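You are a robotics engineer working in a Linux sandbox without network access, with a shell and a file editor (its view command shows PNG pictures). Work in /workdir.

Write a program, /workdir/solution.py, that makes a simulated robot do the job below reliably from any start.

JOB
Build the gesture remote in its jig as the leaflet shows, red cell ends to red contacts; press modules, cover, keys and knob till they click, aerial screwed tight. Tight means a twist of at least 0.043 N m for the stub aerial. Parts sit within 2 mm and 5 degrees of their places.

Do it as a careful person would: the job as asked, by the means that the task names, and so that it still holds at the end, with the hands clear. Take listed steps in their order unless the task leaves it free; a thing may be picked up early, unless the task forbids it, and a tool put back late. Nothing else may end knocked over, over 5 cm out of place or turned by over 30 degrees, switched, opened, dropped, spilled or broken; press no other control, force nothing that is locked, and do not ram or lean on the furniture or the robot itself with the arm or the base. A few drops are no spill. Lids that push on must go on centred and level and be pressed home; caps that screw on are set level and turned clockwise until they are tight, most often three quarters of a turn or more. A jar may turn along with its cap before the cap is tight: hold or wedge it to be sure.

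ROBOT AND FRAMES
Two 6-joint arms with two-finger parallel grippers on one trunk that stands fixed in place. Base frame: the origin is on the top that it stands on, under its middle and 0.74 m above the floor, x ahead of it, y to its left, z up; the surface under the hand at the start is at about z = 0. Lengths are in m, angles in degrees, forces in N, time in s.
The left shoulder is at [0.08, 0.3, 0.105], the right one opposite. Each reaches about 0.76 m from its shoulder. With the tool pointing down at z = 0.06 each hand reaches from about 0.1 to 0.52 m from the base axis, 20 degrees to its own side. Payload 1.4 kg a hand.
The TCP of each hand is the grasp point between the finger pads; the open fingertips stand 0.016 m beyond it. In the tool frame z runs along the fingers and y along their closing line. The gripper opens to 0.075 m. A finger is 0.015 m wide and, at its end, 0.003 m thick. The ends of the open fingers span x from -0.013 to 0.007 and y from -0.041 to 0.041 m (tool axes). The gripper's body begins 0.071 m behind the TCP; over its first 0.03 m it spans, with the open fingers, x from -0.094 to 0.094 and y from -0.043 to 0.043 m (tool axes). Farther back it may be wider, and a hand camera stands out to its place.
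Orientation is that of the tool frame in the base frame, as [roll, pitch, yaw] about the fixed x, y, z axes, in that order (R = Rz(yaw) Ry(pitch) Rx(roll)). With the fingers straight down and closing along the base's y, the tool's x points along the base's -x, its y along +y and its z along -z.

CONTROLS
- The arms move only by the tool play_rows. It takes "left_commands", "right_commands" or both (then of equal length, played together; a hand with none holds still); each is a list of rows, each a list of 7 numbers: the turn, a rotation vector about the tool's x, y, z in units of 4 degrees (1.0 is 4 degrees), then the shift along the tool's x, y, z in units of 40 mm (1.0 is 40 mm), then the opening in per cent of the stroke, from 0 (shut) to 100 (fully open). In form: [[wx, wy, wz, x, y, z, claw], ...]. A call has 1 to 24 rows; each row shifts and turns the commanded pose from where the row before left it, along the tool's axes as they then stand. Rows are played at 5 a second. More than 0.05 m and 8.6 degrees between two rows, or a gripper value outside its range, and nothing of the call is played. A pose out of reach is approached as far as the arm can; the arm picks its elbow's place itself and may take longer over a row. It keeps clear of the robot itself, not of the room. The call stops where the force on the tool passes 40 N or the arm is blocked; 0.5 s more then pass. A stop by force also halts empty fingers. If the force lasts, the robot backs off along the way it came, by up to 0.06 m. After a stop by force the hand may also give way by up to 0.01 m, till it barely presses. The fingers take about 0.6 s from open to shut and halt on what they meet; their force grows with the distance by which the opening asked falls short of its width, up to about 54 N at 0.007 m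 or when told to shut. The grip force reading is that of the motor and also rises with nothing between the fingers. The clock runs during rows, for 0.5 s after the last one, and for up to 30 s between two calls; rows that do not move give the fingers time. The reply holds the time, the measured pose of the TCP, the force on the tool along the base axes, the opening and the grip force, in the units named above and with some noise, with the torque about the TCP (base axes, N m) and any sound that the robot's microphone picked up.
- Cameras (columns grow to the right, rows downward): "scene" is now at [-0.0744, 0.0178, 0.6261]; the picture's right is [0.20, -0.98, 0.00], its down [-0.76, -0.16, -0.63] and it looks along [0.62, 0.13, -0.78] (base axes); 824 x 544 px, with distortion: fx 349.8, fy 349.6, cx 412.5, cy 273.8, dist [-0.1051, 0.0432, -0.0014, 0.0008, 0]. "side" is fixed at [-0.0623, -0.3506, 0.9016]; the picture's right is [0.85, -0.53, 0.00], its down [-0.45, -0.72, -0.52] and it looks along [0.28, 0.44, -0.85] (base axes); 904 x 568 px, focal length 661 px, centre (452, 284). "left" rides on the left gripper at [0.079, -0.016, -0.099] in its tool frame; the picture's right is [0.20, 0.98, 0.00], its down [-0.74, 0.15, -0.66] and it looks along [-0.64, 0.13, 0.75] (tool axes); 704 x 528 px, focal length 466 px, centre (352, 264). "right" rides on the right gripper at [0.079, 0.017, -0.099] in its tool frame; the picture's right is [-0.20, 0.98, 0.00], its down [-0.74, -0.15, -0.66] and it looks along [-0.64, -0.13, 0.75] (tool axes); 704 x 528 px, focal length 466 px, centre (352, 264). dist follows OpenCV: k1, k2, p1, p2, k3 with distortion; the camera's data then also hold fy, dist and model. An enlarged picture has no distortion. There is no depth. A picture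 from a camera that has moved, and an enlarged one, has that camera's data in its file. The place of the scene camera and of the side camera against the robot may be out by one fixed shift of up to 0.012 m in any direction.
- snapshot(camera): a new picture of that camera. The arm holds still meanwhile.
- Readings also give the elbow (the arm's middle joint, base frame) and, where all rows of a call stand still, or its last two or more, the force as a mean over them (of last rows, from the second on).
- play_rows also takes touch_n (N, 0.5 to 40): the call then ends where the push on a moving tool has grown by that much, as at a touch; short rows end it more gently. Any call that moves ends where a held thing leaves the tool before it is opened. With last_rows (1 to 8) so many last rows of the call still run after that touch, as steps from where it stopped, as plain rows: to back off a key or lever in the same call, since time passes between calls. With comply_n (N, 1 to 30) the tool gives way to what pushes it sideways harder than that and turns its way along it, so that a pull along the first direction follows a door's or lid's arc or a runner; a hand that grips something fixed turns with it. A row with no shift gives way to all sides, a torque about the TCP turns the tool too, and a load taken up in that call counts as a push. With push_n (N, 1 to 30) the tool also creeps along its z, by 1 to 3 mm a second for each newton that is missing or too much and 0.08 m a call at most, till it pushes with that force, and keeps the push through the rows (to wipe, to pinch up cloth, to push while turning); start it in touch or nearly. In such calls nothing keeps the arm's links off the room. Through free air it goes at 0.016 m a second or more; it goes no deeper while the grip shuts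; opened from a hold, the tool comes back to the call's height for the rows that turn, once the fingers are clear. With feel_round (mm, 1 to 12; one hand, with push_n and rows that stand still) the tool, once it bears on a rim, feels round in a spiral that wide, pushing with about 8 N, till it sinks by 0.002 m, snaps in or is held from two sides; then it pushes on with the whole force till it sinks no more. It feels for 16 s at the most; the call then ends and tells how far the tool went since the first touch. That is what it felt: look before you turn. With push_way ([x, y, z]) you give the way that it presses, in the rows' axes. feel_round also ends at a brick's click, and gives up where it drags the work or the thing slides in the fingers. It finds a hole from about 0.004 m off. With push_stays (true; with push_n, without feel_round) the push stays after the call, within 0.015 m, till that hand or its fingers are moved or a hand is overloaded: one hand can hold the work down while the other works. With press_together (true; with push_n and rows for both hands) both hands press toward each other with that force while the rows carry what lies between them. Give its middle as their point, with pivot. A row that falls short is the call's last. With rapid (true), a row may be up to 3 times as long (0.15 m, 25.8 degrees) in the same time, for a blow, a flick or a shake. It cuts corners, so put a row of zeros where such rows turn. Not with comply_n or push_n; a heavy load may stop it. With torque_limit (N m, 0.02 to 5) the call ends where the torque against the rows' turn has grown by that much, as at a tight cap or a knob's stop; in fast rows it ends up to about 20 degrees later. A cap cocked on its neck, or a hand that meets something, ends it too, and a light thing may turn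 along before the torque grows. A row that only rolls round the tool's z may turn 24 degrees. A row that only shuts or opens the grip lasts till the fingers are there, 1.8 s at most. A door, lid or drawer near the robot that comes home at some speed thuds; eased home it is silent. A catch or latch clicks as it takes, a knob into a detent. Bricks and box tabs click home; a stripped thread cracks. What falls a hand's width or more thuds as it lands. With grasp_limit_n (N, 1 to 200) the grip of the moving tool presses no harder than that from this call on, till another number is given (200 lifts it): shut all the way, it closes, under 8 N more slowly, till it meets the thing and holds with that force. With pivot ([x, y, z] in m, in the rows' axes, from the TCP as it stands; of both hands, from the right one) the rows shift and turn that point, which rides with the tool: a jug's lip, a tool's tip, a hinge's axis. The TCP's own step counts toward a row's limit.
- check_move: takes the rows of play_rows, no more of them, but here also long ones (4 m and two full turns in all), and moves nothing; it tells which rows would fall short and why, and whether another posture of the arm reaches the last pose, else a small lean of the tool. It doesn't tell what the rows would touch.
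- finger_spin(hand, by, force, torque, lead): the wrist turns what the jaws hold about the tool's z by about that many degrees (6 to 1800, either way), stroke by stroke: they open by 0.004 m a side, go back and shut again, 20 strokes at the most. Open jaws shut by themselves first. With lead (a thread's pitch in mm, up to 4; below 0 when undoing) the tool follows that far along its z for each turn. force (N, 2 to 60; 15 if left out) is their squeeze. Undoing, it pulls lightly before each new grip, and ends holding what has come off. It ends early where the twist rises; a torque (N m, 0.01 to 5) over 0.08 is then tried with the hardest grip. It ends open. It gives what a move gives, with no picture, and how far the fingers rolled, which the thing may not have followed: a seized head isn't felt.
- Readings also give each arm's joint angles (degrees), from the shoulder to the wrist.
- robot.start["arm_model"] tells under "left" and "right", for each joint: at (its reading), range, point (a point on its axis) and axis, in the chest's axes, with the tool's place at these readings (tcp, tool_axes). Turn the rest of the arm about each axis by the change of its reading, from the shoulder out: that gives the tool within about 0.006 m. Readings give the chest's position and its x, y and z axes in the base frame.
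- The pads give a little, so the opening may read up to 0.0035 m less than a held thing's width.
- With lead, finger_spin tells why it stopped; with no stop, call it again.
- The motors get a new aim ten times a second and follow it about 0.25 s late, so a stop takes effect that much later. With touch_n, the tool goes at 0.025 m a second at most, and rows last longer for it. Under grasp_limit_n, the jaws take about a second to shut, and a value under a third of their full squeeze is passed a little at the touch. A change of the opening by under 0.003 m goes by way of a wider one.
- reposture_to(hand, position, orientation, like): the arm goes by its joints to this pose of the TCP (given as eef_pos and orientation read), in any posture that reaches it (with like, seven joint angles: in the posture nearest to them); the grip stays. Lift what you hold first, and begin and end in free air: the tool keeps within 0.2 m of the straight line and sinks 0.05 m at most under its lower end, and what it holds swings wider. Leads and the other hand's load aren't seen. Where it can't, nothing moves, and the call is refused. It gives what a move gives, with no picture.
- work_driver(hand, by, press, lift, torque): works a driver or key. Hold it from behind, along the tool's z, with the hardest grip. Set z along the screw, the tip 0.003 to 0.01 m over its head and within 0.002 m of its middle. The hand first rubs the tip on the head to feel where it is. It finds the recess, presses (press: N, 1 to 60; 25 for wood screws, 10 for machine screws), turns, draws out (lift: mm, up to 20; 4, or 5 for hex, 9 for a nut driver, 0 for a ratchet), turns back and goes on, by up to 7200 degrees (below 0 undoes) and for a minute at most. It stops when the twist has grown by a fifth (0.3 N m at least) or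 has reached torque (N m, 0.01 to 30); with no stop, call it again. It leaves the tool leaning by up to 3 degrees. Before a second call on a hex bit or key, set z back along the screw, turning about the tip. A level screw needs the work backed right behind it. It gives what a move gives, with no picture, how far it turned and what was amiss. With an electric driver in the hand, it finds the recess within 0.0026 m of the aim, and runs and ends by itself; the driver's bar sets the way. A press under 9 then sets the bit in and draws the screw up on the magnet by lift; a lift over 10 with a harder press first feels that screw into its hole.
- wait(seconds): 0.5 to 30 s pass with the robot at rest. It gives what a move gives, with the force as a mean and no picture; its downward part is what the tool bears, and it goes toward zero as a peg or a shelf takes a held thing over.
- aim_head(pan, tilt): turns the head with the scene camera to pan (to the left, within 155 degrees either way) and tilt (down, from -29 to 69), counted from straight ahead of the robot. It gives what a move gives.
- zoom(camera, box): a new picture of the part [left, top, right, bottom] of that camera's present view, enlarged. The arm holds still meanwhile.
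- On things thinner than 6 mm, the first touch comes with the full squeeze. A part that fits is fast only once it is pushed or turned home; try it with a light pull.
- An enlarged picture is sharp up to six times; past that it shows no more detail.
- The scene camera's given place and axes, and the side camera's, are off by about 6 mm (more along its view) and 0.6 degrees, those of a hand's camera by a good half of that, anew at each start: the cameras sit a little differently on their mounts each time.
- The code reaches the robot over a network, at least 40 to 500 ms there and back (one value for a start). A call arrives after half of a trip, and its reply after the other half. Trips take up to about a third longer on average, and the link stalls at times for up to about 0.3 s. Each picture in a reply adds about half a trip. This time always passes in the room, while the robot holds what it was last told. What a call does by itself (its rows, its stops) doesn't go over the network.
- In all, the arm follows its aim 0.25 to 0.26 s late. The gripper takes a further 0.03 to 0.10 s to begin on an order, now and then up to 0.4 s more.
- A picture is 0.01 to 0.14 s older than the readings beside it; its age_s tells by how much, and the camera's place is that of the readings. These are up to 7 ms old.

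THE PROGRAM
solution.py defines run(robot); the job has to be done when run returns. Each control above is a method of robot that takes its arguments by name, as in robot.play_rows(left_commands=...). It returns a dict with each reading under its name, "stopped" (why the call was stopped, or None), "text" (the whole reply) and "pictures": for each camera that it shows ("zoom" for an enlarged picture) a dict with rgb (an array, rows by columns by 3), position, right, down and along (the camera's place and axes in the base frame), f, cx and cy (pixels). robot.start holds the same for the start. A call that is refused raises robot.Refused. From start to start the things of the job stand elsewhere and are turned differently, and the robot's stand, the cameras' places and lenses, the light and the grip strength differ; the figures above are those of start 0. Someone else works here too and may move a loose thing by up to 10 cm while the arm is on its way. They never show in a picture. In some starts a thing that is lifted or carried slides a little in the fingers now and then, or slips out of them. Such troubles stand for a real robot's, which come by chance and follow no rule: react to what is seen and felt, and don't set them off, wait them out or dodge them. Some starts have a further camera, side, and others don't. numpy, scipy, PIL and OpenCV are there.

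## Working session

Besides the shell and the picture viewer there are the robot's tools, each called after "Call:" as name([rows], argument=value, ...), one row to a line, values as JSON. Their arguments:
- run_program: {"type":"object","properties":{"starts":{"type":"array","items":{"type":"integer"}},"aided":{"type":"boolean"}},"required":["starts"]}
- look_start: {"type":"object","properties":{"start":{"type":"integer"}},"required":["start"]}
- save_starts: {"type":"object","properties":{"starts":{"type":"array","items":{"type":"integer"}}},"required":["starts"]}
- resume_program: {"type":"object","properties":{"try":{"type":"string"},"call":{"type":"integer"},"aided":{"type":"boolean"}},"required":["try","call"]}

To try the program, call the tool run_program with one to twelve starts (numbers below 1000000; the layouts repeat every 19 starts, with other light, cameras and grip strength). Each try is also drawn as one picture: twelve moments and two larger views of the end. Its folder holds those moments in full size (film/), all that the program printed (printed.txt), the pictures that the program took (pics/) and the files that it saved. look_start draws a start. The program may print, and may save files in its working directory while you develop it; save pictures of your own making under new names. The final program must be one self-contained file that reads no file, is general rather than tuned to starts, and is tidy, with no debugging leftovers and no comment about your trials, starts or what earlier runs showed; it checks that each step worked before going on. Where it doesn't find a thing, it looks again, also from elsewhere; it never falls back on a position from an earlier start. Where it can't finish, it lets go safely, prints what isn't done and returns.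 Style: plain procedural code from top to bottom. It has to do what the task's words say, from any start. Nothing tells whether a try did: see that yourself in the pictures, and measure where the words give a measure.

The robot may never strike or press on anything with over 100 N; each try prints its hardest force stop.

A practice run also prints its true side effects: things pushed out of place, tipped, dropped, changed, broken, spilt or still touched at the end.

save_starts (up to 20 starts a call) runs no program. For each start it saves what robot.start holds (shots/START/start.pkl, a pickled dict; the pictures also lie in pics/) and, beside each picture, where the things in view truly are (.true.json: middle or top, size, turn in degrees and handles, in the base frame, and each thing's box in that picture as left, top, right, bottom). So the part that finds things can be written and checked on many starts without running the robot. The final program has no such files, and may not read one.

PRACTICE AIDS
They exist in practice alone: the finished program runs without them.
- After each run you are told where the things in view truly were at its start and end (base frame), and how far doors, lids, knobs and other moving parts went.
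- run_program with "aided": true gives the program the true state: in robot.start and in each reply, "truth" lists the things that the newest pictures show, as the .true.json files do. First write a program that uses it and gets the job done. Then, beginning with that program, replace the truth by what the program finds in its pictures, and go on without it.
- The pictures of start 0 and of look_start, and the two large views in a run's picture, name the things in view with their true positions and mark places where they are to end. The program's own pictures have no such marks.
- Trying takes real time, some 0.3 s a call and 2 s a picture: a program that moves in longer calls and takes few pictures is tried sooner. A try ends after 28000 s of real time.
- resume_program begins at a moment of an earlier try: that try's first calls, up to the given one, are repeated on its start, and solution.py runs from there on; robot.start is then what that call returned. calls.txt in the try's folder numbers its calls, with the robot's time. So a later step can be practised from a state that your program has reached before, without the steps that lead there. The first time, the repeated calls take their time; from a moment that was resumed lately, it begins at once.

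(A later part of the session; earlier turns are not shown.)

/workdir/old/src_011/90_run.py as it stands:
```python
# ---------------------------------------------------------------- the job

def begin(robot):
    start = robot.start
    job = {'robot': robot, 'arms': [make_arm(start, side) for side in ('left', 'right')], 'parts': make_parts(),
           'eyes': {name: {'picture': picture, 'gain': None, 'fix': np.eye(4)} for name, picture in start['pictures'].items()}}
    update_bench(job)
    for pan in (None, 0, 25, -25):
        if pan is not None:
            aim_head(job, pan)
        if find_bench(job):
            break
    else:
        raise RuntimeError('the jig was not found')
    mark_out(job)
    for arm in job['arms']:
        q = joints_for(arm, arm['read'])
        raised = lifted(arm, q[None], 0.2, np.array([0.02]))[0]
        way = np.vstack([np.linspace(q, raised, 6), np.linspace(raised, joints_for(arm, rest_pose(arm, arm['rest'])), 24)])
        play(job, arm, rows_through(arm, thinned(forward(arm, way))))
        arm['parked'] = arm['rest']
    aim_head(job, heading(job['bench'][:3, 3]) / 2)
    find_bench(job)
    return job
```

```bash
cd /workdir && cat src/55_find.py src/25_colours.py
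```

```text
# ---------------------------------------------------------------- finding the parts

def set_exposure(job, view):
    """Scale a view's brightness so that mat and table look as they should."""
    grid = picture_grid(view, 24)
    expected = look_along(view, bench_things(job) + loose_things(job) + view['in front'], grid)[4]
    scales = np.geomspace(0.2, 2.5, 60, dtype=np.float32)
    seen = sample(smooth_image(view, 1.5), grid)
    fits = np.log(TINT_ODDS[expected, tint_index(seen * scales[:, None, None])] + 1e-5).sum(1)
    view['gain'] = view['gain'] * scales[(gaussian_filter(fits, 2) - 10 * np.log(scales) ** 2).argmax()]


def outline_mask(view, things, grow):
    mask = np.zeros(view['size'][::-1], np.uint8)
    for shape, T in things:
        points = carry(T, shape['corners'])
        pixels, ahead = project(view, points), carry(inverse(view['T']), points)[:, 2] > 0.02
        for ring in shape['rings']:
            if ahead[ring].all():
                cv2.fillConvexPoly(mask, cv2.convexHull(np.clip(pixels[ring], -2e4, 2e4).astype(np.int32)), 1)
    return cv2.dilate(mask, np.ones((2 * int(grow) + 1,) * 2, np.uint8)) > 0


def robot_mask(job, view):
    """Where a view may show the robot."""
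    if view['in front']:
        return outline_mask(view, view['in front'] + held_things(arm_of(job, view['camera'])), 3)
    solids, hands = [cone('any', 0, 0, 0, 45, 115), box('any', -40, 0, 0, 200, 100, 50)], []
    for arm in job['arms']:
        foot = arm['foot'][:2] + arm['errors'][6:8]
        solids += [box('any', *foot / MM - [6, 0], 0, 5, 92, 210), cone('any', *foot / MM, 0, 140, 90)]
        balls = arm_balls(arm, joints_for(arm, arm['read'])) / MM
        solids += [cone('any', x, y, z - 0.7 * r, z + 0.7 * r, 2.2 * r, sides=8) for (x, y, z), r in zip(balls, BALL_RADII / MM)]
        hands.append((make_shape(finger_solids(arm['opening']) + PALM), hand_pose(arm)))
    return outline_mask(view, hands + [(make_shape(solids), np.eye(4))], 2)


def unexplained_patches(job, view):
    """Patches in a view that have a loose part's colour and are no known thing; small black ones come last."""
    shares = colour_shares(smooth_image(view))
    scale = view['f'] / max(view['T'][2, 3], 0.1)
    known, robot = outline_mask(view, loose_things(job), 3 * MM * scale + 1), robot_mask(job, view)
    built, patches = built_solids(job) + JIG, []
    for colour in {part['colour'] for part in job['parts'] if not part['done']}:
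        same = [solid for solid in built if LOOKS_LIKE.get(solid[0], solid[0]) in (colour, 'any')
                or (solid[0], colour) == ('board', 'green')]
        mask = (shares[colour] + shares['green'] * (colour == 'board') > 0.5) & ~known
        if same:
            mask &= ~outline_mask(view, [(make_shape(same), job['bench'])], 2.5 * MM * scale + 1)
        core = np.ones((max(2, int((6 if colour in ('white', 'black') else 1.5) * MM * scale + 0.5)),) * 2, np.uint8)
        _, labels, stats, middles = cv2.connectedComponentsWithStats(cv2.morphologyEx(mask.astype(np.uint8), cv2.MORPH_OPEN, core))
        on_robot = np.bincount(labels[robot], minlength=len(stats)) / stats[:, 4].clip(1)
        largest = max(part['shape']['radius'] for part in job['parts'] if part['colour'] == colour and not part['done'])
        for (_, _, wide, high, area), middle, share in zip(stats[1:], middles[1:], on_robot[1:]):
            point = at_height(view, middle, MAT_TOP)
            metres = carry(inverse(view['T']), point)[2] / view['f']
            if (on_table(job, point) and metres > 0 and 25 * MM ** 2 < area * metres ** 2 < 6 * largest ** 2
                    and (share < 0.25 or colour not in ('white', 'black'))):
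                patches.append({'colour': colour, 'pixel': middle, 'point': point, 'size': max(wide, high) * metres,
                                'area': area * metres ** 2})
    return sorted(patches, key=lambda patch: (patch['colour'] in ('black', 'white') and patch['area'] < 0.002, -patch['area']))


def evidence_maps(view, part, pixels, cell):
    """For each of a part's colours: how much the pixels speak for it and against the ground."""
    own = {LOOKS_LIKE.get(name, name) for name in part['shape']['colours']}
    shares = colour_shares(sample(smooth_image(view, max(0.5, 0.3 * cell)), pixels), own)
    ground = shares['mat'] + shares['wood']
    shares['board'] = shares['green'] = shares['board'] + shares['green']
    usable = in_picture(view, pixels, 1) & (sample(outline_mask(view, view['in front'], 2).astype(np.float32), pixels) < 0.5)
    maps = {name: 0.5 - 0.8 * ground if name == 'any' else 1.4 * shares[name] - 0.4 - 0.4 * ground for name in own}
    return {name: (value * usable).astype(np.float32) for name, value in maps.items()}


def painted(view, part, T, pixels, nearer_than=np.inf):
    """Which of the pixels a part at T would show in each of its colours; sides count less, as they mirror the ground."""
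    shape = part['shape']
    distance, face = cast_rays(shape, T, view['T'][:3, 3], rays(view, pixels.reshape(-1, 2)))
    names = np.array([LOOKS_LIKE.get(name, name) for name in shape['colours']])[shape['owner'][face]]
    weight = (distance < nearer_than) * np.where((names == 'white') & (shape['planes'][face, :3] @ T[2, :3] < 0.4), 0.2, 1.0)
    return {name: ((names == name) * weight).reshape(pixels.shape[:2]).astype(np.float32) for name in set(names)}


def pixel_window(middle, cell, half):
    steps = np.arange(-half, half + 1) * cell
    return np.stack(np.meshgrid(steps, steps), -1) + middle


def resting_pose(view, part, R, pixel, level):
    """A part turned by R, with its middle at the pixel and its lowest point at the level."""
    shape = part['shape']
    rise = -((shape['corners'] - shape['middle']) @ R[2]).min()
    return pose(at_height(view, pixel, level + rise), R) @ pose(-shape['middle'])


def lowest(part, T):
    return carry(T, part['shape']['corners'])[:, 2].min()


def way_to_ground(view, part, T):
    """The shift along the line of sight that sets a part on the mat or the table, unless it lies well above them."""
    gap = min((lowest(part, T) - level for level in (0.0, MAT_TOP)), key=abs)
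    sight = carry(T, part['shape']['middle']) - view['T'][:3, 3]
    return -gap * (gap < 4 * MM) * sight / sight[2]


def agreement(job, view, part, T):
    """How much of the view a part at T explains, in square mm, and what share of its own outline that is."""
    middle = carry(T, part['shape']['middle'])
    metres = np.linalg.norm(middle - view['T'][:3, 3]) / view['f']
    cell = 1.2 * part['shape']['radius'] / metres / 24
    pixels = pixel_window(project(view, middle), cell, 24)
    behind = look_along(view, bench_things(job)[:1], pixels.reshape(-1, 2))[0] + 3 * MM
    maps, masks = evidence_maps(view, part, pixels, cell), painted(view, part, T, pixels, behind)
    total = sum((maps[name] * mask).sum() for name, mask in masks.items())
    shown = sum(((maps[name] != 0) * mask).sum() for name, mask in masks.items())
    return total * (cell * metres / MM) ** 2, total / max(shown, 0.4 * sum(mask.sum() for mask in masks.values()), 1)


def bore_forward(view, part, T):
    """Turn a cap's pose end for end if the end that faces the camera says so."""
    height = part['shape']['high'][2]
    facing = T[:3, 2] @ unit(view['T'][:3, 3] - T[:3, 3])
    ring = carry(turns_about(UP, 16), np.array([[1.0, 0, 0], [2.0, 0, 0], [4.8, 0, 0], [5.8, 0, 0]]) * MM)
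    light = sample(smooth_image(view), project(view, carry(T, ring + UP * height * (facing > 0)))).sum(-1)
    hollow = np.median(light[:, :2]) < 0.85 * np.median(light[:, 2:])
    if abs(facing) > 0.25 and hollow != (facing < 0):
        return T @ pose(UP * height, turn(ASIDE, 180))
    return T


def propped(job, part, T):
    """Whether a part at T lies in one of its own ways, or leans on something."""
    if tipping(part, T[2, :3])[0] < 6:
        return True
    corners = carry(T, part['shape']['corners'])
    points = np.vstack([np.linspace(corners[a], corners[b], 8) for a, b in part['shape']['edges']])
    chart = height_map(fixed_things(job) + loose_things(job, part), T[:3, 3], part['shape']['radius'] + 0.02, MM)
    heights = heights_at(widened(chart, 2 * MM), points)
    return np.any((heights > points[:, 2] - 2.5 * MM) & (heights > points[:, 2].min() + 3 * MM))


def refine(job, view, part, T, tilt, twists=(0,)):
    """Fit a loose part's edges, letting it tilt by about that many degrees. Gives the pose and how good it is."""
    shape, big = part['shape'], part['shape']['radius'] > 0.05
    others = bench_things(job) + loose_things(job, part)
    size = view['f'] / np.linalg.norm(T[:3, 3] - view['T'][:3, 3]) * MM
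    rise = 10 if big else 2.5 if view['in front'] else 0.5 + tilt / 4
    weights = weights_from(spread([20, 20, rise], [tilt, tilt, 12]), T[:3, :3] @ shape['middle'])
    aligned = coarse_align(view, shape, T, others, int((12 if big else 4) * size) + 1, twists)
    reaches = [int(np.clip(r * size, 2, 24)) for r in ((6, 3, 1.5, 1) if big else (2.4, 1.3, 0.7))]
    T, share, _ = fit_edges([view], shape, aligned, others, T, weights, reaches, 250)
    area, fill = agreement(job, view, part, T)
    score = (area + 0.5 * (shape['radius'] / MM) ** 2 * share) * (0.3 + share) * (1 if propped(job, part, T) else 0.7)
    return {'part': part, 'T': T, 'share': share, 'fill': fill, 'score': score}


def likely_poses(job, view, part, pixel, reach):
    """The poses, lying any way within some metres of a pixel, in which a part best covers its colours; and how they may tilt."""
    shape, ground = part['shape'], at_height(view, pixel, MAT_TOP)
    cell = 1.25 * shape['radius'] * view['f'] / np.linalg.norm(ground - view['T'][:3, 3]) / 16
    slack = int(np.ceil(reach / (1.25 * shape['radius'] / 16)))
    maps = evidence_maps(view, part, pixel_window(pixel, cell, 16 + slack), cell)
    window, trials, chosen = pixel_window(pixel, cell, 16), [], []
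    level = MAT_TOP * (within_mat(job, ground) > -0.005)
    for index, up in enumerate(part['lies']):
        same = np.sum(carry(part['turns'], up[None])[:, 0] @ up > 0.999)
        for facing in np.arange(0, 360 / same, 15):
            R = turn(UP, facing) @ turn_between(up, UP)
            masks = painted(view, part, resting_pose(view, part, R, pixel, level), window)
            scores = sum(cv2.matchTemplate(maps[name], mask, cv2.TM_CCORR) for name, mask in masks.items())
            _, score, _, at = cv2.minMaxLoc(scores)
            trials.append((score * (1.15 if index == 0 else 1), index, R, pixel + (np.array(at) - slack) * cell))
    trials.sort(key=lambda trial: -trial[0])
    for score, index, R, middle in trials:
        alike = [other for other in chosen if other[0] == index]
        if score > max(0.75 * trials[0][0], 0) and len(chosen) < 6 and len(alike) < 2 and all(
                apart(pose(R=R) @ part['turns'], pose(R=other[1]))[1].min() > 35 for other in alike):
            chosen.append((index, R, middle))
    poses = []
    for index, R, middle in chosen:
        built = view['T'][2, 3] + rays(view, middle)[2] * min(look_along(view, bench_things(job), middle[None])[0][0], 2)
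        for level in (0, MAT_TOP, built):
            T = resting_pose(view, part, R, middle, level)
            inside = within_mat(job, carry(T, shape['middle']))
            if (inside < 0.008 if level == 0 else inside > -0.002 if level == MAT_TOP else level > MAT_TOP + 2 * MM):
                poses.append((T, 1 if index == 0 else 2.5 if index < len(part['rests']) else 9))
    return poses


def is_twin(job, view, part, T):
    """Whether a part at T would show just where another of its sort is known to be."""
    sight = unit(carry(T, part['shape']['middle']) - view['T'][:3, 3])
    return any(np.linalg.norm(np.cross(carry(other['T'], other['shape']['middle']) - view['T'][:3, 3], sight)) < 6 * MM
               for other in job['parts'] if other is not part and other['name'] == part['name'] and other['T'] is not None)


def search(job, view, part, pixel, reach):
    """The likeliest pose of a part near a pixel, with how good it is; or None."""
    twists = (0, -5, 5) if part['shape']['radius'] > 0.02 else (0,)
    known = [] if part['T'] is None or np.linalg.norm(project(view, carry(part['T'], part['shape']['middle'])) - pixel) > 1 else [part['T']]
    found = ([refine(job, view, part, T, tilt, twists) for T, tilt in likely_poses(job, view, part, pixel, reach)]
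             + [refine(job, view, part, T, 1.5, twists) for T in known])
    log(job, '  search', part['name'], [(round(f['score']), round(float(f['share']), 2), round(float(f['fill']), 2), round(float(angle_between(f['T'][:3, 2], UP)))) for f in found])  #DEV
    best = max([one for one in found if not is_twin(job, view, part, one['T'])], key=lambda one: one['score'], default=None)
    if best is None or (best['fill'] < 0.3 and best['share'] < 0.5):
        return None
    freed = refine(job, view, part, best['T'], 8)
    best = freed if freed['score'] > 1.07 * best['score'] else best
    if part['kind'] in ('key', 'knob'):
        best['T'] = bore_forward(view, part, best['T'])
    return best if best['share'] > 0.28 else None


def by_outline(job, view, part):
    """Measure a part where it is expected by its edges alone, since a shiny one may mirror other colours; or None."""
    T, part['T'] = part['T'], None
    found = refine(job, view, {**part, 'shape': make_shape([('any', *solid[1:]) for solid in part['solids']])}, T, 1.5, (0, -6, 6))
    log(job, 'outline', part['name'], found['share'])  #DEV
    middle = carry(found['T'], part['shape']['middle'])
    return found if found['share'] > 0.42 and not covered(view, loose_things(job), project(view, middle).clip(0, view['size'] - 1)) else None


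def well_in_view(view, part, T):
    pixels = project(view, carry(T, part['shape']['corners']))
    return in_picture(view, pixels, 3).mean() > (0.6 if part['shape']['radius'] > 0.05 else 0.97)


def is_missing(job, part):
    return part['T'] is None and not part['done'] and all(arm['held'] is not part for arm in job['arms'])


def covered(view, things, pixel):
    return outline_mask(view, things, 4)[tuple(np.round(pixel[::-1]).astype(int))]


def forget_absent(job, view):
    """Forget the places of loose parts where the view shows bare ground."""
    robot, shares = robot_mask(job, view), colour_shares(smooth_image(view))
    for part in job['parts']:
        if part['T'] is not None and not part['done'] and well_in_view(view, part, part['T']):
            outline = outline_mask(view, [(part['shape'], part['T'])], 0)
            rows, columns = np.nonzero(outline & ~robot)
            if len(rows) > 0.8 * outline.sum() > 0:
                some = np.c_[columns, rows][::len(rows) // 200 + 1]
                open_to_view = look_along(view, [(part['shape'], part['T'])] + bench_things(job)[:1], some)[1] != 1
                if open_to_view.mean() > 0.7 and (shares['mat'] + shares['wood'])[rows, columns].mean() > 0.88:
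                    log(job, 'gone', part['name'])  #DEV
                    part['T'] = None


def explain_view(job, view):
    """Give the unexplained patches in a view to the missing parts that suit them best."""
    taken = []
    for patch in unexplained_patches(job, view)[:10]:
        kinds = {part['name']: part for part in job['parts'][::-1] if is_missing(job, part) and part['colour'] == patch['colour']
                 and 0.03 < patch['area'] / part['shape']['radius'] ** 2 < 6}
        if not covered(view, taken, patch['pixel']):
            found = [search(job, view, part, patch['pixel'], 0.9 * part['shape']['radius']) for part in kinds.values()]
            best = max([one for one in found if one], key=lambda one: one['score'], default=None)
            if best:
                part = best['part']
                taken.append((part['shape'], best['T']))
                if well_in_view(view, part, best['T']) and best['share'] * best['fill'] > 0.2:
                    part['T'] = shifted(best['T'], way_to_ground(view, part, best['T']))
                    log(job, 'found', part['name'], carry(best['T'], part['shape']['middle']) / MM, angle_between(best['T'][:3, 2], UP), best['share'], best['fill'])  #DEV


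def scan(job, camera):
    """Look over all that a camera sees, with a closer look at each patch that may be a missing part."""
    view = take_view(job, camera)
    if job['eyes'][camera]['gain'] is None:
        balance_colours(job, view)
    set_exposure(job, view)
    forget_absent(job, view)
    log_view(job, 'scan ' + camera, view, loose_things(job))  #DEV
    looked = []
    for patch in unexplained_patches(job, view):
        if (any(is_missing(job, part) and part['colour'] == patch['colour'] for part in job['parts']) and len(looked) < 25
                and not covered(view, loose_things(job), patch['pixel'])
                and all(np.linalg.norm(patch['point'] - point) > 0.02 for point in looked)):
            looked.append(patch['point'])
            close = take_view(job, camera, patch['point'], max(0.1, 1.5 * patch['size']))
            set_exposure(job, close)
            explain_view(job, close)
            log_view(job, 'close ' + patch['colour'], close, loose_things(job))  #DEV


def aim_head(job, pan):
    note_reply(job, job['robot'].aim_head(pan=float(pan), tilt=55))


def survey(job, wanted):
    """Look for parts with the head, with the arms put in one place and another. False if some stay missing."""
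    ahead = heading(job['bench'][:3, 3]) / 2
    for short_by in (0, 50, 100):
        for pan in (ahead, ahead + 30, ahead - 30):
            if any(is_missing(job, part) for part in wanted):
                for arm in job['arms']:
                    park(job, arm, short_by)
                aim_head(job, pan)
                scan(job, 'scene')
    return not any(is_missing(job, part) for part in wanted)


def comb(job, part):
    """Look for a part with the hands' cameras, over the whole bench and from several sides."""
    spots = [job['bench'][:3, 3] * [1, 1, 0]] + [np.array([x, y, 0]) for y in (0.15, 0.4, -0.15, -0.4) for x in (0.42, 0.17)]
    for swivel in (0, 80, -80):
        for spot in spots:
            arm = job['arms'][int(spot[1] < 0)]
            if is_missing(job, part) and on_table(job, spot - [0.05, 0, 0]):
                take_turn(job, arm)
                set_opening(arm, 0.075)
                try:
                    travel(job, arm, viewpoint(job, arm, spot, swivel, 0, 0, 0.2))
                except RuntimeError:
                    continue
                scan(job, arm['side'])


def seek(job, part):
    """Find a part that is not where it was: from where the hand stands, then with the head, then with both hands."""
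    for arm in job['arms']:
        if arm['parked'] is None:
            scan(job, arm['side'])
    if not survey(job, [part]):
        comb(job, part)
    if is_missing(job, part):
        part['tries'] += 2
        raise RuntimeError('the %s was not found' % part['name'])


# ---------------------------------------------------------------- colours in light and shade

PALETTE = list(COLOURS)
PALETTE_RGB = np.array(list(COLOURS.values()), np.float32)
PART_COLOURS = ('red', 'orange', 'yellow', 'green', 'blue', 'purple', 'white', 'black', 'board', 'brass')
LOOKS_LIKE = {'cover': 'black', 'finger': 'black', 'tray': 'white', 'jig': 'wood', 'rim': 'wood', 'grey': 'any'}
DARKNESS, TINT_STEP, TINT_COUNT = 14.0, 0.065, 50
SHADE = np.array([0.09, 0.06, 0.02])


def lighting(direct, depth=1.0):
    """How bright red, green and blue look with that share of the direct light; what is left in shade is brownish."""
    return (direct + (1 - direct) * SHADE[0] * (SHADE / SHADE[0]) ** depth) ** (1 / 2.2)


def tint_index(rgb):
    steps = np.clip(np.log(np.maximum(rgb, 0) / DARKNESS + 1) / TINT_STEP + 0.5, 0, TINT_COUNT - 1).astype(int)
    return steps @ [TINT_COUNT ** 2, TINT_COUNT, 1]


def tint_tables(count=60000):
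    """For each colour and each tint in a picture: how often the colour shows as that tint, and how well the two suit."""
    chance = np.random.default_rng(0)
    direct = np.where(chance.random((count, 1)) < 0.45, 1.0, chance.random((count, 1)) ** 3)
    dimming = chance.normal(0, 0.15, (count, 1)) - chance.exponential(0.18, (count, 1)) * (1 - direct)
    light = lighting(direct, chance.uniform(0.3, 1.9, (count, 1))) * np.exp(dimming)
    sheen = chance.exponential(1, (count, 1)) ** 1.5
    cast, grain = np.exp(chance.normal(0, 0.025, (count, 3))), chance.normal(0, 1.2, (count, 3))
    often, suits = [], []
    for name, colour in zip(PALETTE[:-1], PALETTE_RGB):
        gloss = 7 if name in MATT else 32
        seen = np.minimum((colour ** 2.2 + sheen * gloss ** 2.2) ** (1 / 2.2) * light, 300) * cast + grain
        counts = np.bincount(tint_index(seen), minlength=TINT_COUNT ** 3).reshape([TINT_COUNT] * 3).astype(np.float32) / count
        often.append(gaussian_filter(counts, 0.6).ravel() + 0.05 * gaussian_filter(counts, 2.0).ravel())
        suits.append(1 - 1 / (1 + gaussian_filter(counts, 1.4).ravel() / 1e-5))
    return np.array(often + [0 * often[0] + 2e-6]), np.array(suits + [0 * suits[0] + 0.9])


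TINT_ODDS, TINT_SUITS = tint_tables()


def colour_shares(image, favoured=()):
    """For each pixel, how likely it is to show the ground and each of the parts' colours."""
    index = tint_index(image)
    odds = {name: TINT_ODDS[PALETTE.index(name)][index] * (5 if name in ('mat', 'wood', *favoured) else 1)
            for name in ('mat', 'wood') + PART_COLOURS}
    total = sum(odds.values()) + 2e-7
    return {name: value / total for name, value in odds.items()}
```

```bash
cd /workdir && cat src/70_skills.py src/75_fit.py src/90_run.py
```

```text
# ---------------------------------------------------------------- taking, carrying and setting down

GRIP_FORCE = 40


def look_at(job, arm, part):
    """Measure a loose part from the hand; that it lies on mat or table also tells the hand's height. False if it is not there."""
    shape = part['shape']
    before = part['T']  #DEV
    middle, big = carry(part['T'], shape['middle']), shape['radius'] > 0.05
    view = take_view(job, arm['side']) if big else take_view(job, arm['side'], middle, 0.06 + shape['radius'])
    set_exposure(job, view)
    locate_hand(job, arm, view, [2.0, 2.0, 0.2], 0.1)
    if big:
        found = max((refine(job, view, part, part['T'], tilt, (0, -3, 3)) for tilt in (1.5, 5)), key=lambda one: one['share'])
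        found = found if found['share'] > 0.25 and found['fill'] > 0.3 else None
    else:
        found = search(job, view, part, project(view, middle), 0.022) or by_outline(job, view, part)
    log_view(job, 'look ' + part['name'], view, [(shape, found['T'])] if found else [], name=part['name'], before=before)  #DEV
    log(job, 'look', part['name'], found and (found['share'], found['fill']), found and (carry(found['T'], shape['middle']) - middle) / MM, found and angle_between(found['T'][:3, 2], UP), found and lowest(part, found['T']) / MM)  #DEV
    part['T'] = found['T'] if found else None
    if found:
        shift = way_to_ground(view, part, part['T'])
        part['T'], arm['fix'] = shifted(part['T'], shift), shifted(arm['fix'], 0.7 * shift)
    return found is not None


def widest_gap(job, part, T, width, gaps):
    """The first of the gaps, in mm beside a part, that leaves the fingers clear of other things; else the last."""
    charts = surroundings(job, T[:3, 3], part)
    return MM * next((gap for gap in gaps if crowding(charts, T[None], np.array([width]), gap * MM)[0] < 1), gaps[-1])


def let_go(job, arm, gap, rise=0.03):
    set_opening(arm, arm['held width'] + 2 * gap)
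    arm['held'] = None
    play(job, arm, [], 2)
    lift(job, arm, rise)


def look_again(job, part, swivel):
    """Measure a part that seems beyond any grip from near by."""
    middle = carry(part['T'], part['shape']['middle'])
    arm = min(job['arms'], key=lambda arm: abs(np.linalg.norm(middle - arm['foot']) - 0.3))
    take_turn(job, arm)
    set_opening(arm, 0.05)
    travel(job, arm, viewpoint(job, arm, middle, swivel))
    if not look_at(job, arm, part):
        raise RuntimeError('the %s is not where it was' % part['name'])


def hover(job, part):
    """Plan a grip unlike those tried before, and bring the hand over the part till what it sees no longer changes the plan."""
    looked = None
    part['shunned'] += part.pop('aimed at', [])
    for count in range(6):
        plan = plan_part(job, part, looked if count > 2 else None)
        if plan is None:
            log(job, 'plan', part['name'], 'none', carry(part['T'], part['shape']['middle']) / MM, angle_between(part['T'][:3, 2], UP))  #DEV
            if count == 0:
                look_again(job, part, 50 * (part['tries'] % 3 - 1))
            add_rough_grips(part)
            plan = plan_part(job, part)
        if plan is None:
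            raise RuntimeError('no way to grip the %s' % part['name'])
        arm, target = plan['arm'], plan['from'] @ part['grips'][plan['grip']]
        rise = max(0.03, carry(part['T'], part['shape']['corners'])[:, 2].max() + 0.015 - (target[2, 3] - FINGERTIP))
        mm, degrees = apart(hand_pose(arm), above(arm, target, rise))
        log(job, 'plan', part['name'], arm['side'], plan['cost'], plan['home'], 'tilt', angle_between(target[:3, 2], -UP), mm, degrees, 'rough' * int(part['costs'][plan['grip']] >= ROUGH), '' if plan['home'] else ('to', carry(plan['to'], part['shape']['middle']) / MM, angle_between(plan['to'][:3, 2], UP)))  #DEV
        part['aimed at'] = [target]
        if looked is arm and mm < 20 and degrees < 25:
            return plan, target, rise
        take_turn(job, arm)
        set_opening(arm, part['widths'][plan['grip']] + 0.012)
        travel(job, arm, above(arm, target, rise))
        if not look_at(job, arm, part):
            raise RuntimeError('the %s is not where it was' % part['name'])
        looked = arm
    raise RuntimeError('found no steady way to grip the %s' % part['name'])


def pick_up(job, part):
    """Take a part, and give the plan for it."""
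    plan, target, rise = hover(job, part)
    arm, width = plan['arm'], part['widths'][plan['grip']]
    gap = widest_gap(job, part, target, width, (5, 3.5, 2.5))
    set_opening(arm, width + 2 * gap)
    settle(job, arm, above(arm, target, rise), 2.0, 1)
    if sink(job, arm, target, (rise / MM - 8, 14, 9, 4, 0), 0.8) and 1.5 < miss(arm, target)[2] < 2.6:
        sink(job, arm, target, [0], 0.8)
    if np.linalg.norm(miss(arm, target)) > 3.5:
        lift(job, arm, 0.03)
        raise RuntimeError('the fingers did not get round the %s' % part['name'])
    arm['claw'], arm['held width'] = 0.0, width
    play(job, arm, [], 3, grasp_limit_n=GRIP_FORCE)
    log(job, 'grip', width / MM, arm['opening'] / MM, miss(arm, target), 'gap', gap / MM)  #DEV
    if part['costs'][plan['grip']] >= ROUGH:
        arm['held width'] = np.clip(arm['opening'], part['widths'].min(), width)
    if not -4 * MM < arm['opening'] - arm['held width'] < 2.5 * MM:
        arm['held width'] = max(width, arm['opening'])
        let_go(job, arm, gap)
        raise RuntimeError('the fingers missed the %s' % part['name'])
    off = carry(inverse(hand_pose(arm)), target[:3, 3]) * [1, 0, 1]
    arm['held'], arm['in hand'], arm['taken at'] = part, pose(off) @ inverse(part['grips'][plan['grip']]), hand_pose(arm)
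    arm['taken level'], part['T'] = lowest(part, part['T']), None
    lift(job, arm, 0.03)
    return plan


def look_in_hand(job, arm, mm=2.0):
    """Measure how the held part lies in the fingers; where it may have slid, search more widely.

    The distance of a small part shows only roughly in its size, so what the grip told of it still counts.
    """
    part = arm['held']
    shape, big = part['shape'], part['shape']['radius'] > 0.05
    middle = carry(hand_pose(arm) @ arm['in hand'], shape['middle'])
    view = take_view(job, arm['side'], None if big else middle, 0.028 + 1.6 * shape['radius'])
    hand, others, size, fits = hand_pose(arm), bench_things(job), view['f'] / 0.14 * MM, []
    pads, axes = carry(hand, 0.012 * UP), np.kron(np.eye(2), hand[:3, :3])
    for slide, pitch in [(mm, 0)] + [(4.0, pitch) for pitch in (0, -12, 12, -25, 25, -40, 40)]:
        if not fits or fits[0][1] < 0.45:
            guess = nudged(hand @ arm['in hand'], np.r_[0, 0, 0, hand[:3, 1] * np.radians(pitch / (1 + 2 * big))], pads)
            weights = weights_from(axes @ spread([slide, 0.8, slide], [1.5, 2 * slide, 1.5]) @ axes.T, pads - guess[:3, 3])
            T = coarse_align(view, shape, guess, others, int(2.5 * slide * size))
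            fits.append(fit_edges([view], shape, T, others, guess, weights, [max(2, int(r * size)) for r in (1.8, 1.0, 0.5, 0.4)]))
    T, share, _ = max(fits, key=lambda fit: fit[1] * (1 if fit is fits[0] else 0.8))
    log(job, 'in hand', part['name'], share, difference(inverse(hand) @ T, arm['in hand']) * DEV_UNITS, 'w', arm['opening'] / MM, np.array([100 * fit[1] for fit in fits[:8 * (len(fits) > 1)]]))  #DEV
    log_view(job, 'hand ' + part['name'], view, [(shape, T)] + view['in front'])  #DEV
    if share > 0.22:
        moved, sight = carry(T, shape['middle']) - carry(hand @ arm['in hand'], shape['middle']), unit(middle - view['T'][:3, 3])
        doubt = 0.5 * (not big and np.linalg.norm(np.cross(moved, sight)) < 2.5 * MM)
        arm['in hand'] = inverse(hand) @ shifted(T, -doubt * (moved @ sight) * sight)


def set_down(job, arm, T, level):
    """Set the held part down with the tool at about T, on a surface at that level."""
    part = arm['held']
    travel(job, arm, above(arm, T, 0.03))
    look_in_hand(job, arm)
    T = shifted(T, UP * (level - lowest(part, T @ arm['in hand'])))
    if sink(job, arm, T, (20, 13, 6), 1.0):
        glide(job, arm, T, touch_n=6)
    part['T'] = hand_pose(arm) @ arm['in hand']
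    let_go(job, arm, widest_gap(job, part, hand_pose(arm), arm['held width'], (6, 4, 2.5)))
    look_at(job, arm, part)


def put_back(job):
    """Set whatever a hand still holds down where it was taken from."""
    for arm in job['arms']:
        if arm['held'] is not None:
            set_down(job, arm, arm['taken at'], arm['taken level'])


# ---------------------------------------------------------------- fitting parts, and checking them

AIM_OFFSETS = np.array([(0, 0, 0), (0, 0, 0), (0.9, 0, 0), (-0.9, 0, 0), (0, 0.9, 0), (0, -0.9, 0)]) * MM
CAUGHT_ABOVE = {'board': 3.0, 'module': 4.4, 'key': 3.2, 'knob': 4.4, 'aerial': 5.5}
SEATED_WITHIN = {'cell': 3.0, 'board': 2.2, 'aerial': 8.0}
COVER_PRESSES = [(7, -18), (-38, -8), (37, -18)]
SCREW_GRIP, SCREW_PITCH, TIGHT_TWIST = 25, MM, 0.085


def fine_turns(part):
    """The turns that leave a part the same; those of a round one in half degrees."""
    turns = part['turns']
    return turns if len(turns) < 12 else pose(R=rotation(np.arange(720)[:, None] * rotation_vector(turns[1, :3, :3]) / 30))


def tool_for(arm, goal, like):
    """The tool pose that puts the held part at the goal, turned so that the tool stands most as in like."""
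    tools = goal @ fine_turns(arm['held']) @ inverse(arm['in hand'])
    return tools[apart(tools, like)[1].argmin()]


def look_at_remote(job, arm):
    view = take_view(job, arm['side'])
    set_exposure(job, view)
    locate_hand(job, arm, view)
    locate_remote(job, arm, view)
    log_view(job, 'aim', view, [(job['remote shape'], job['bench'])])  #DEV
    return view


def aim_part(job, arm, like, mm):
    """The tool's pose that puts the held part where it is to be let go, by the hand's own view of both."""
    part = arm['held']
    look_at_remote(job, arm)
    look_in_hand(job, arm, mm)
    T = tool_for(arm, release_pose(job, part), like)
    mm, degrees = apart(T, like)
    log(job, 'aimed', mm, degrees)  #DEV
    crowded = (mm > 5 or degrees > 10) and np.isinf(
        crowding(surroundings(job, T[:3, 3], part), shifted(T, 2 * MM * UP)[None], np.array([arm['held width']]), MM)[0])
    if crowded or joint_room(joints_to_reach(arm, T)) < 0:
        raise RuntimeError('the %s lies awkwardly in the fingers' % part['name'])
    return T


def push(job, arm, force):
    down = hand_pose(arm)[:3, :3].T @ -UP
    play(job, arm, [], 8, push_n=force, push_way=[float(x) for x in down])


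def lower_cell(job, arm, T):
    """The flat end goes in first with room to spare, and is then drawn up to its contact so that the nub clears the other."""
    redward = goal_of(job, arm['held'])[:3, 0] * MM
    sink(job, arm, shifted(T, 1.5 * redward), (11, 9, 7.5, 4.2))
    glide(job, arm, shifted(hand_pose(arm), -5 * redward), stride=0.003)
    log(job, 'drawn', miss(arm, T))  #DEV
    for _ in range(2):
        if miss(arm, T)[2] > 0.8:
            glide(job, arm, shifted(hand_pose(arm), -miss(arm, T)[2] * MM * UP), stride=0.003)


def enter(job, arm, like):
    """Lower the held part into its place; where it catches on the rim, draw back and aim anew."""
    part = arm['held']
    kind, entry = part['kind'], (part['entry'] - CELL_DROP * (part['kind'] == 'cell')) / MM
    square, clear = 0.2 if part['shape']['radius'] > 0.05 else 0.5, 38 if kind == 'cover' else entry + 12
    travel(job, arm, above(arm, like, (clear + 5) * MM))
    checkpoint(job, 'over ' + part['name'], like)  #DEV
    for offset in AIM_OFFSETS:
        T = aim_part(job, arm, like, 2.0)
        settle(job, arm, above(arm, T, (clear + 3) * MM), 1.5, 2)
        sink(job, arm, T, (clear, clear - 3, 24, 17, entry + 6), square)
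        T = aim_part(job, arm, like, 0.8)
        if np.linalg.norm(miss(arm, T)[:2]) > 4:
            lift(job, arm, (clear - entry) * MM)
            continue
        if kind == 'cell':
            lower_cell(job, arm, T)
        else:
            T = shifted(T, turn(UP, heading(T[:3, 0])) @ offset)
            sink(job, arm, T, entry + np.array([4, 2.7, 1.6]), square)
            for rise in (0.9, 0.2):
                if np.linalg.norm(miss(arm, T)[:2]) > 0.5:
                    sink(job, arm, T, [entry + rise], square)
            log(job, 'over', part['name'], miss(arm, T), offset / MM)  #DEV
            glide(job, arm, shifted(hand_pose(arm), -(miss(arm, T)[2] + 0.5) * MM * UP), 3, 0.003)
        log(job, 'lowered', part['name'], miss(arm, T))  #DEV
        log_truth(job, part, arm)  #DEV
        if miss(arm, T)[2] < CAUGHT_ABOVE.get(kind, np.inf):
            return
        lift(job, arm, (clear + 3 - miss(arm, T)[2]) * MM)
    raise RuntimeError('the %s did not go in' % part['name'])


def fit_at_place(job, view, part):
    """Measure a part that should sit in its place. Gives how far it is off in the picture, in mm at its worst corner."""
    shape, goal = part['shape'], goal_of(job, part)
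    others, size, fits = bench_things(job), view['f'] / 0.15 * MM, []
    for rise, dip in [(0, 0), (0.5, 0), (1, 0)] + [(0.3, 8), (0.47, 13), (0.47, -13)] * (part['kind'] == 'cell'):
        guess = nudged(goal, np.r_[rise * part['entry'] * UP, -np.radians(dip) * goal[:3, 1]])
        T = coarse_align(view, shape, guess, others, int(3 * size)) if rise else guess
        weights = weights_from(spread([1.5, 1.5, 0.5 + rise], [3 + 5 * rise, 3 + 5 * rise, 3]), guess[:3, :3] @ shape['middle'])
        T, share, _ = fit_edges([view], shape, T, others, guess, weights, [max(2, int(r * size)) for r in (1.8, 1.0, 0.5, 0.4)])
        fits.append((share * (0.92 if rise else 1) + 0.5 * agreement(job, view, part, T)[1], share, T))
    _, share, T = max(fits, key=lambda fit: fit[0])
    part['T'], alike = T, T @ fine_turns(part)
    moved = carry(alike[apart(alike, goal)[1].argmin()], shape['corners']) - carry(goal, shape['corners'])
    off = np.linalg.norm(np.cross(moved, unit(goal[:3, 3] - view['T'][:3, 3])), axis=1).max() / MM
    log(job, 'placed', part['name'], np.array([100 * fit[0] for fit in fits]), share, difference(T, goal) * DEV_UNITS, 'off', off)  #DEV
    return off if share > 0.25 else np.inf


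def look_at_place(job, arm, part):
    shape, part['T'] = part['shape'], goal_of(job, part)
    view = look_at_remote(job, arm)
    if shape['radius'] < 0.05:
        view = take_view(job, arm['side'], carry(part['T'], shape['middle']), 0.03 + 1.6 * shape['radius'])
    off = fit_at_place(job, view, part)
    log_view(job, 'placed ' + part['name'], view, [(shape, part['T'])])  #DEV
    log_truth(job, part)  #DEV
    return off


def press(job, arm, part, spot):
    """Press on a part's top with the shut fingertips, till it clicks."""
    top = COVER_HEIGHT * MM if part['kind'] == 'cover' else part['shape']['high'][2]
    point, R = carry(goal_of(job, part), np.r_[np.array(spot) * MM, top]), hand_pose(arm)[:3, :3]
    T = pose(point - R @ [1.5 * MM, 0, FINGERTIP], R)
    arm['claw'] = 0.0
    play(job, arm, [], 3)
    settle(job, arm, above(arm, T, 0.022), 1.5, 2)
    sink(job, arm, T, (17, 13, 9, 5), 1.0)
    glide(job, arm, shifted(hand_pose(arm), -miss(arm, T)[2] * MM * UP), 1, 0.003)
    for force in (10, 18, 26):
        if not part['fast']:
            push(job, arm, force)
            log(job, 'pressed', force, miss(arm, T), part['fast'])  #DEV
    set_opening(arm, 0.004)
    lift(job, arm, 0.02)
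    set_opening(arm, 0.04)
    lift(job, arm, 0.012)


def swivel(job, arm, T, first, last):
    """Turn the hand clockwise about the stud, from and to so many degrees past the pose T. Gives the twist at the end."""
    stud = carry(job['bench'], np.r_[STUD, 0] * MM)
    angles = np.linspace(first, last, int(abs(last - first) / 7) + 2)[1:]
    poses = [nudged(T, -np.r_[SCREW_PITCH * angle / 360 * UP, np.radians(angle) * UP], stud) for angle in angles]
    play(job, arm, rows_through(arm, [command_for(arm, P) for P in poses]), 2)
    return arm['twist']


def gap_under(job, arm, part):
    """How far the aerial's foot stands above its seat, in mm."""
    look_at_remote(job, arm)
    goal = goal_of(job, part)
    view = take_view(job, arm['side'], carry(goal, 0.012 * UP), 0.025)
    reaches = [max(2, int(reach * view['f'] / 0.15 * MM)) for reach in (2.5, 1.0, 0.5, 0.4)]
    T, share, _ = fit_edges([view], part['shape'], shifted(goal, 1.5 * MM * UP), bench_things(job), goal,
                            spread([0.5, 0.5, 3], 1), reaches)
    log(job, 'gap under', share, difference(T, goal) * DEV_UNITS)  #DEV
    log_view(job, 'foot', view, [(part['shape'], T)])  #DEV
    return difference(T, goal)[2] / MM


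def screw_on(job, arm, part):
    """Turn the aerial stroke by stroke till it is down and tight, and let go of it.

    The grip is so light that it slips before the thread can strip. The twist counts beyond what the open hand reads.
    """
    part['T'], arm['held'], start, twists, idle = goal_of(job, part), None, hand_pose(arm), [0.0], []
    checkpoint(job, 'set aerial')  #DEV
    for _ in range(1600 // STROKE):
        arm['claw'] = 0.0
        play(job, arm, [], 3, grasp_limit_n=SCREW_GRIP)
        gripped, T = arm['opening'] > 0.6 * arm['held width'], hand_pose(arm)
        twists.append(np.mean([swivel(job, arm, T, first, first + STROKE / 3) for first in np.arange(3) * STROKE / 3]))
        set_opening(arm, arm['held width'] + 0.012)
        play(job, arm, [], 2)
        swivel(job, arm, start, STROKE, -6)
        idle.append(swivel(job, arm, start, -6, 0))
        settle(job, arm, start, 0.8, 2)
        log(job, 'spin', np.degrees(joints_for(arm, arm['read'])), 'twist', twists[-1], 'idle', idle[-1], np.median(idle), gripped, miss(arm, start))  #DEV
        part['fast'] = min(twists[-2:]) - np.median(idle) > TIGHT_TWIST and gap_under(job, arm, part) < 1.5
        if part['fast'] or not gripped:
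            break
    let_go(job, arm, 0.02, 0.075)


def check_part(job, arm, part):
    """Look whether a part sits in its place, pressing it home if it has yet to click; mark it as done if it does."""
    kind, off = part['kind'], look_at_place(job, arm, part)
    for spot in COVER_PRESSES if kind == 'cover' else [(0, 0)] if kind in CLICKING else []:
        if not part['fast'] and off < part['entry'] / MM + 3:
            press(job, arm, part, spot)
            off = look_at_place(job, arm, part)
    part['done'] = off < SEATED_WITHIN[kind] if kind in ('cell', 'board') else part['fast']
    log(job, 'DONE' if part['done'] else 'NOT YET', part['name'], 'fast', part['fast'], 'off', off)  #DEV
    update_bench(job)
    return off


def fit_part(job, arm, like):
    """Set the held part in its place, make it fast, let go and check it."""
    part = arm['held']
    kind = part['kind']
    enter(job, arm, like)
    for force in (7, 11, 16) if kind in CLICKING else [] if kind == 'cell' else [4]:
        if not part['fast']:
            push(job, arm, force)
            log(job, 'pushed', force, miss(arm, tool_for(arm, goal_of(job, part), like)), part['fast'])  #DEV
    if kind == 'aerial':
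        screw_on(job, arm, part)
    else:
        part['T'], gap = goal_of(job, part), widest_gap(job, part, hand_pose(arm), arm['held width'], (5, 4, 3, 2.5, 2))
        log(job, 'release gap', gap / MM)  #DEV
        let_go(job, arm, gap)
    check_part(job, arm, part)


def look_over(job, part):
    """Give a part that lies about in its place another look and another press or turn. False if it must come out again."""
    mm, degrees = apart(part['T'] @ fine_turns(part), goal_of(job, part))
    if not np.any((mm < part['entry'] / MM + 2) & (degrees < 15)):
        return False
    costs, goals = fittings(job, part)
    a, g = np.unravel_index((costs + part['costs']).argmin(), costs.shape)
    arm, tool = job['arms'][a], goals[a, g] @ part['grips'][g]
    take_turn(job, arm)
    set_opening(arm, part['widths'][g] + 0.014)
    travel(job, arm, above(arm, tool, 0.07 if part['kind'] == 'aerial' else 0.04))
    if check_part(job, arm, part) < SEATED_WITHIN['aerial'] and part['kind'] == 'aerial':
        arm['held width'] = part['widths'][g]
        sink(job, arm, tool, (55, 40, 25, 12, 5, 2), 0.8)
        screw_on(job, arm, part)
        check_part(job, arm, part)
        return True
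    return part['done']


# ---------------------------------------------------------------- the job

MOST_TRIES = 12


def make_job(robot):
    start, parts = robot.start, make_parts()
    job = {'robot': robot, 'arms': [make_arm(start, side) for side in ('left', 'right')], 'parts': parts, 'at work': parts[0],
           'eyes': {name: {'picture': picture, 'gain': None, 'fix': np.eye(4)} for name, picture in start['pictures'].items()}}
    update_bench(job)
    return job


def get_ready(job):
    """Find the jig, swing the arms aside, find the parts and calibrate the arms."""
    for pan in (None, 0, 25, -25):
        if pan is not None:
            aim_head(job, pan)
        if find_bench(job):
            break
    else:
        raise RuntimeError('the jig was not found')
    mark_out(job)
    for arm in job['arms']:
        q = joints_for(arm, arm['read'])
        raised = lifted(arm, q[None], 0.2, np.array([0.02]))[0]
        way = np.vstack([np.linspace(q, raised, 6), np.linspace(raised, joints_for(arm, rest_pose(arm, arm['rest'])), 24)])
        play(job, arm, rows_through(arm, thinned(forward(arm, way))))
        arm['parked'] = arm['rest']
    aim_head(job, heading(job['bench'][:3, 3]) / 2)
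    find_bench(job)
    survey(job, job['parts'])
    for arm in job['arms']:
        calibrate_arm(job, arm)
    checkpoint(job, 'calibrated')  #DEV


def handle(job, part):
    """Take a part once: to its place, or to where it can be gripped better."""
    put_back(job)
    job['at work'] = part
    if part['T'] is None:
        seek(job, part)
    if look_over(job, part):
        return
    plan = pick_up(job, part)
    tool = plan['to'] @ part['grips'][plan['grip']]
    if plan['home']:
        fit_part(job, plan['arm'], tool)
    else:
        set_down(job, plan['arm'], tool, lowest(part, plan['to']))


def build(job):
    """Work through the leaflet's steps; one that cannot be finished ends the work."""
    for kind in ('cell', 'board', 'module', 'cover', 'key', 'knob', 'aerial'):
        while left := [part for part in job['parts'] if part['kind'] == kind and not part['done']]:
            part = min(left, key=lambda part: part['tries'] // 3)
            if part['tries'] >= MOST_TRIES:
                raise RuntimeError('gave up on the %s' % part['name'])
            part['tries'] += 1
            try:
                handle(job, part)
            except (RuntimeError, ValueError, job['robot'].Refused) as trouble:
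                print('Trying again: %s.' % trouble)
                log_trouble(job, trouble)  #DEV
            checkpoint(job, 'after ' + part['name'])  #DEV


def clear_away(job):
    """Leave both hands empty and clear of the work."""
    for _ in range(3):
        try:
            put_back(job)
            for arm in job['arms']:
                if 'rest' in arm:
                    park(job, arm)
            return
        except (RuntimeError, ValueError, job['robot'].Refused) as trouble:
            print('While clearing away: %s.' % trouble)


def run(robot):
    robot = Counting(robot)  #DEV
    job = make_job(robot)
    try:
        get_ready(job)
        build(job)
    except (RuntimeError, ValueError, robot.Refused) as trouble:
        print('Stopped: %s.' % trouble)
        log_trouble(job, trouble)  #DEV
    clear_away(job)
    left = [part['name'] for part in job['parts'] if not part['done']]
    print('Not fitted: %s.' % ', '.join(left) if left else 'The remote is built.')
    log_end(job)  #DEV
```

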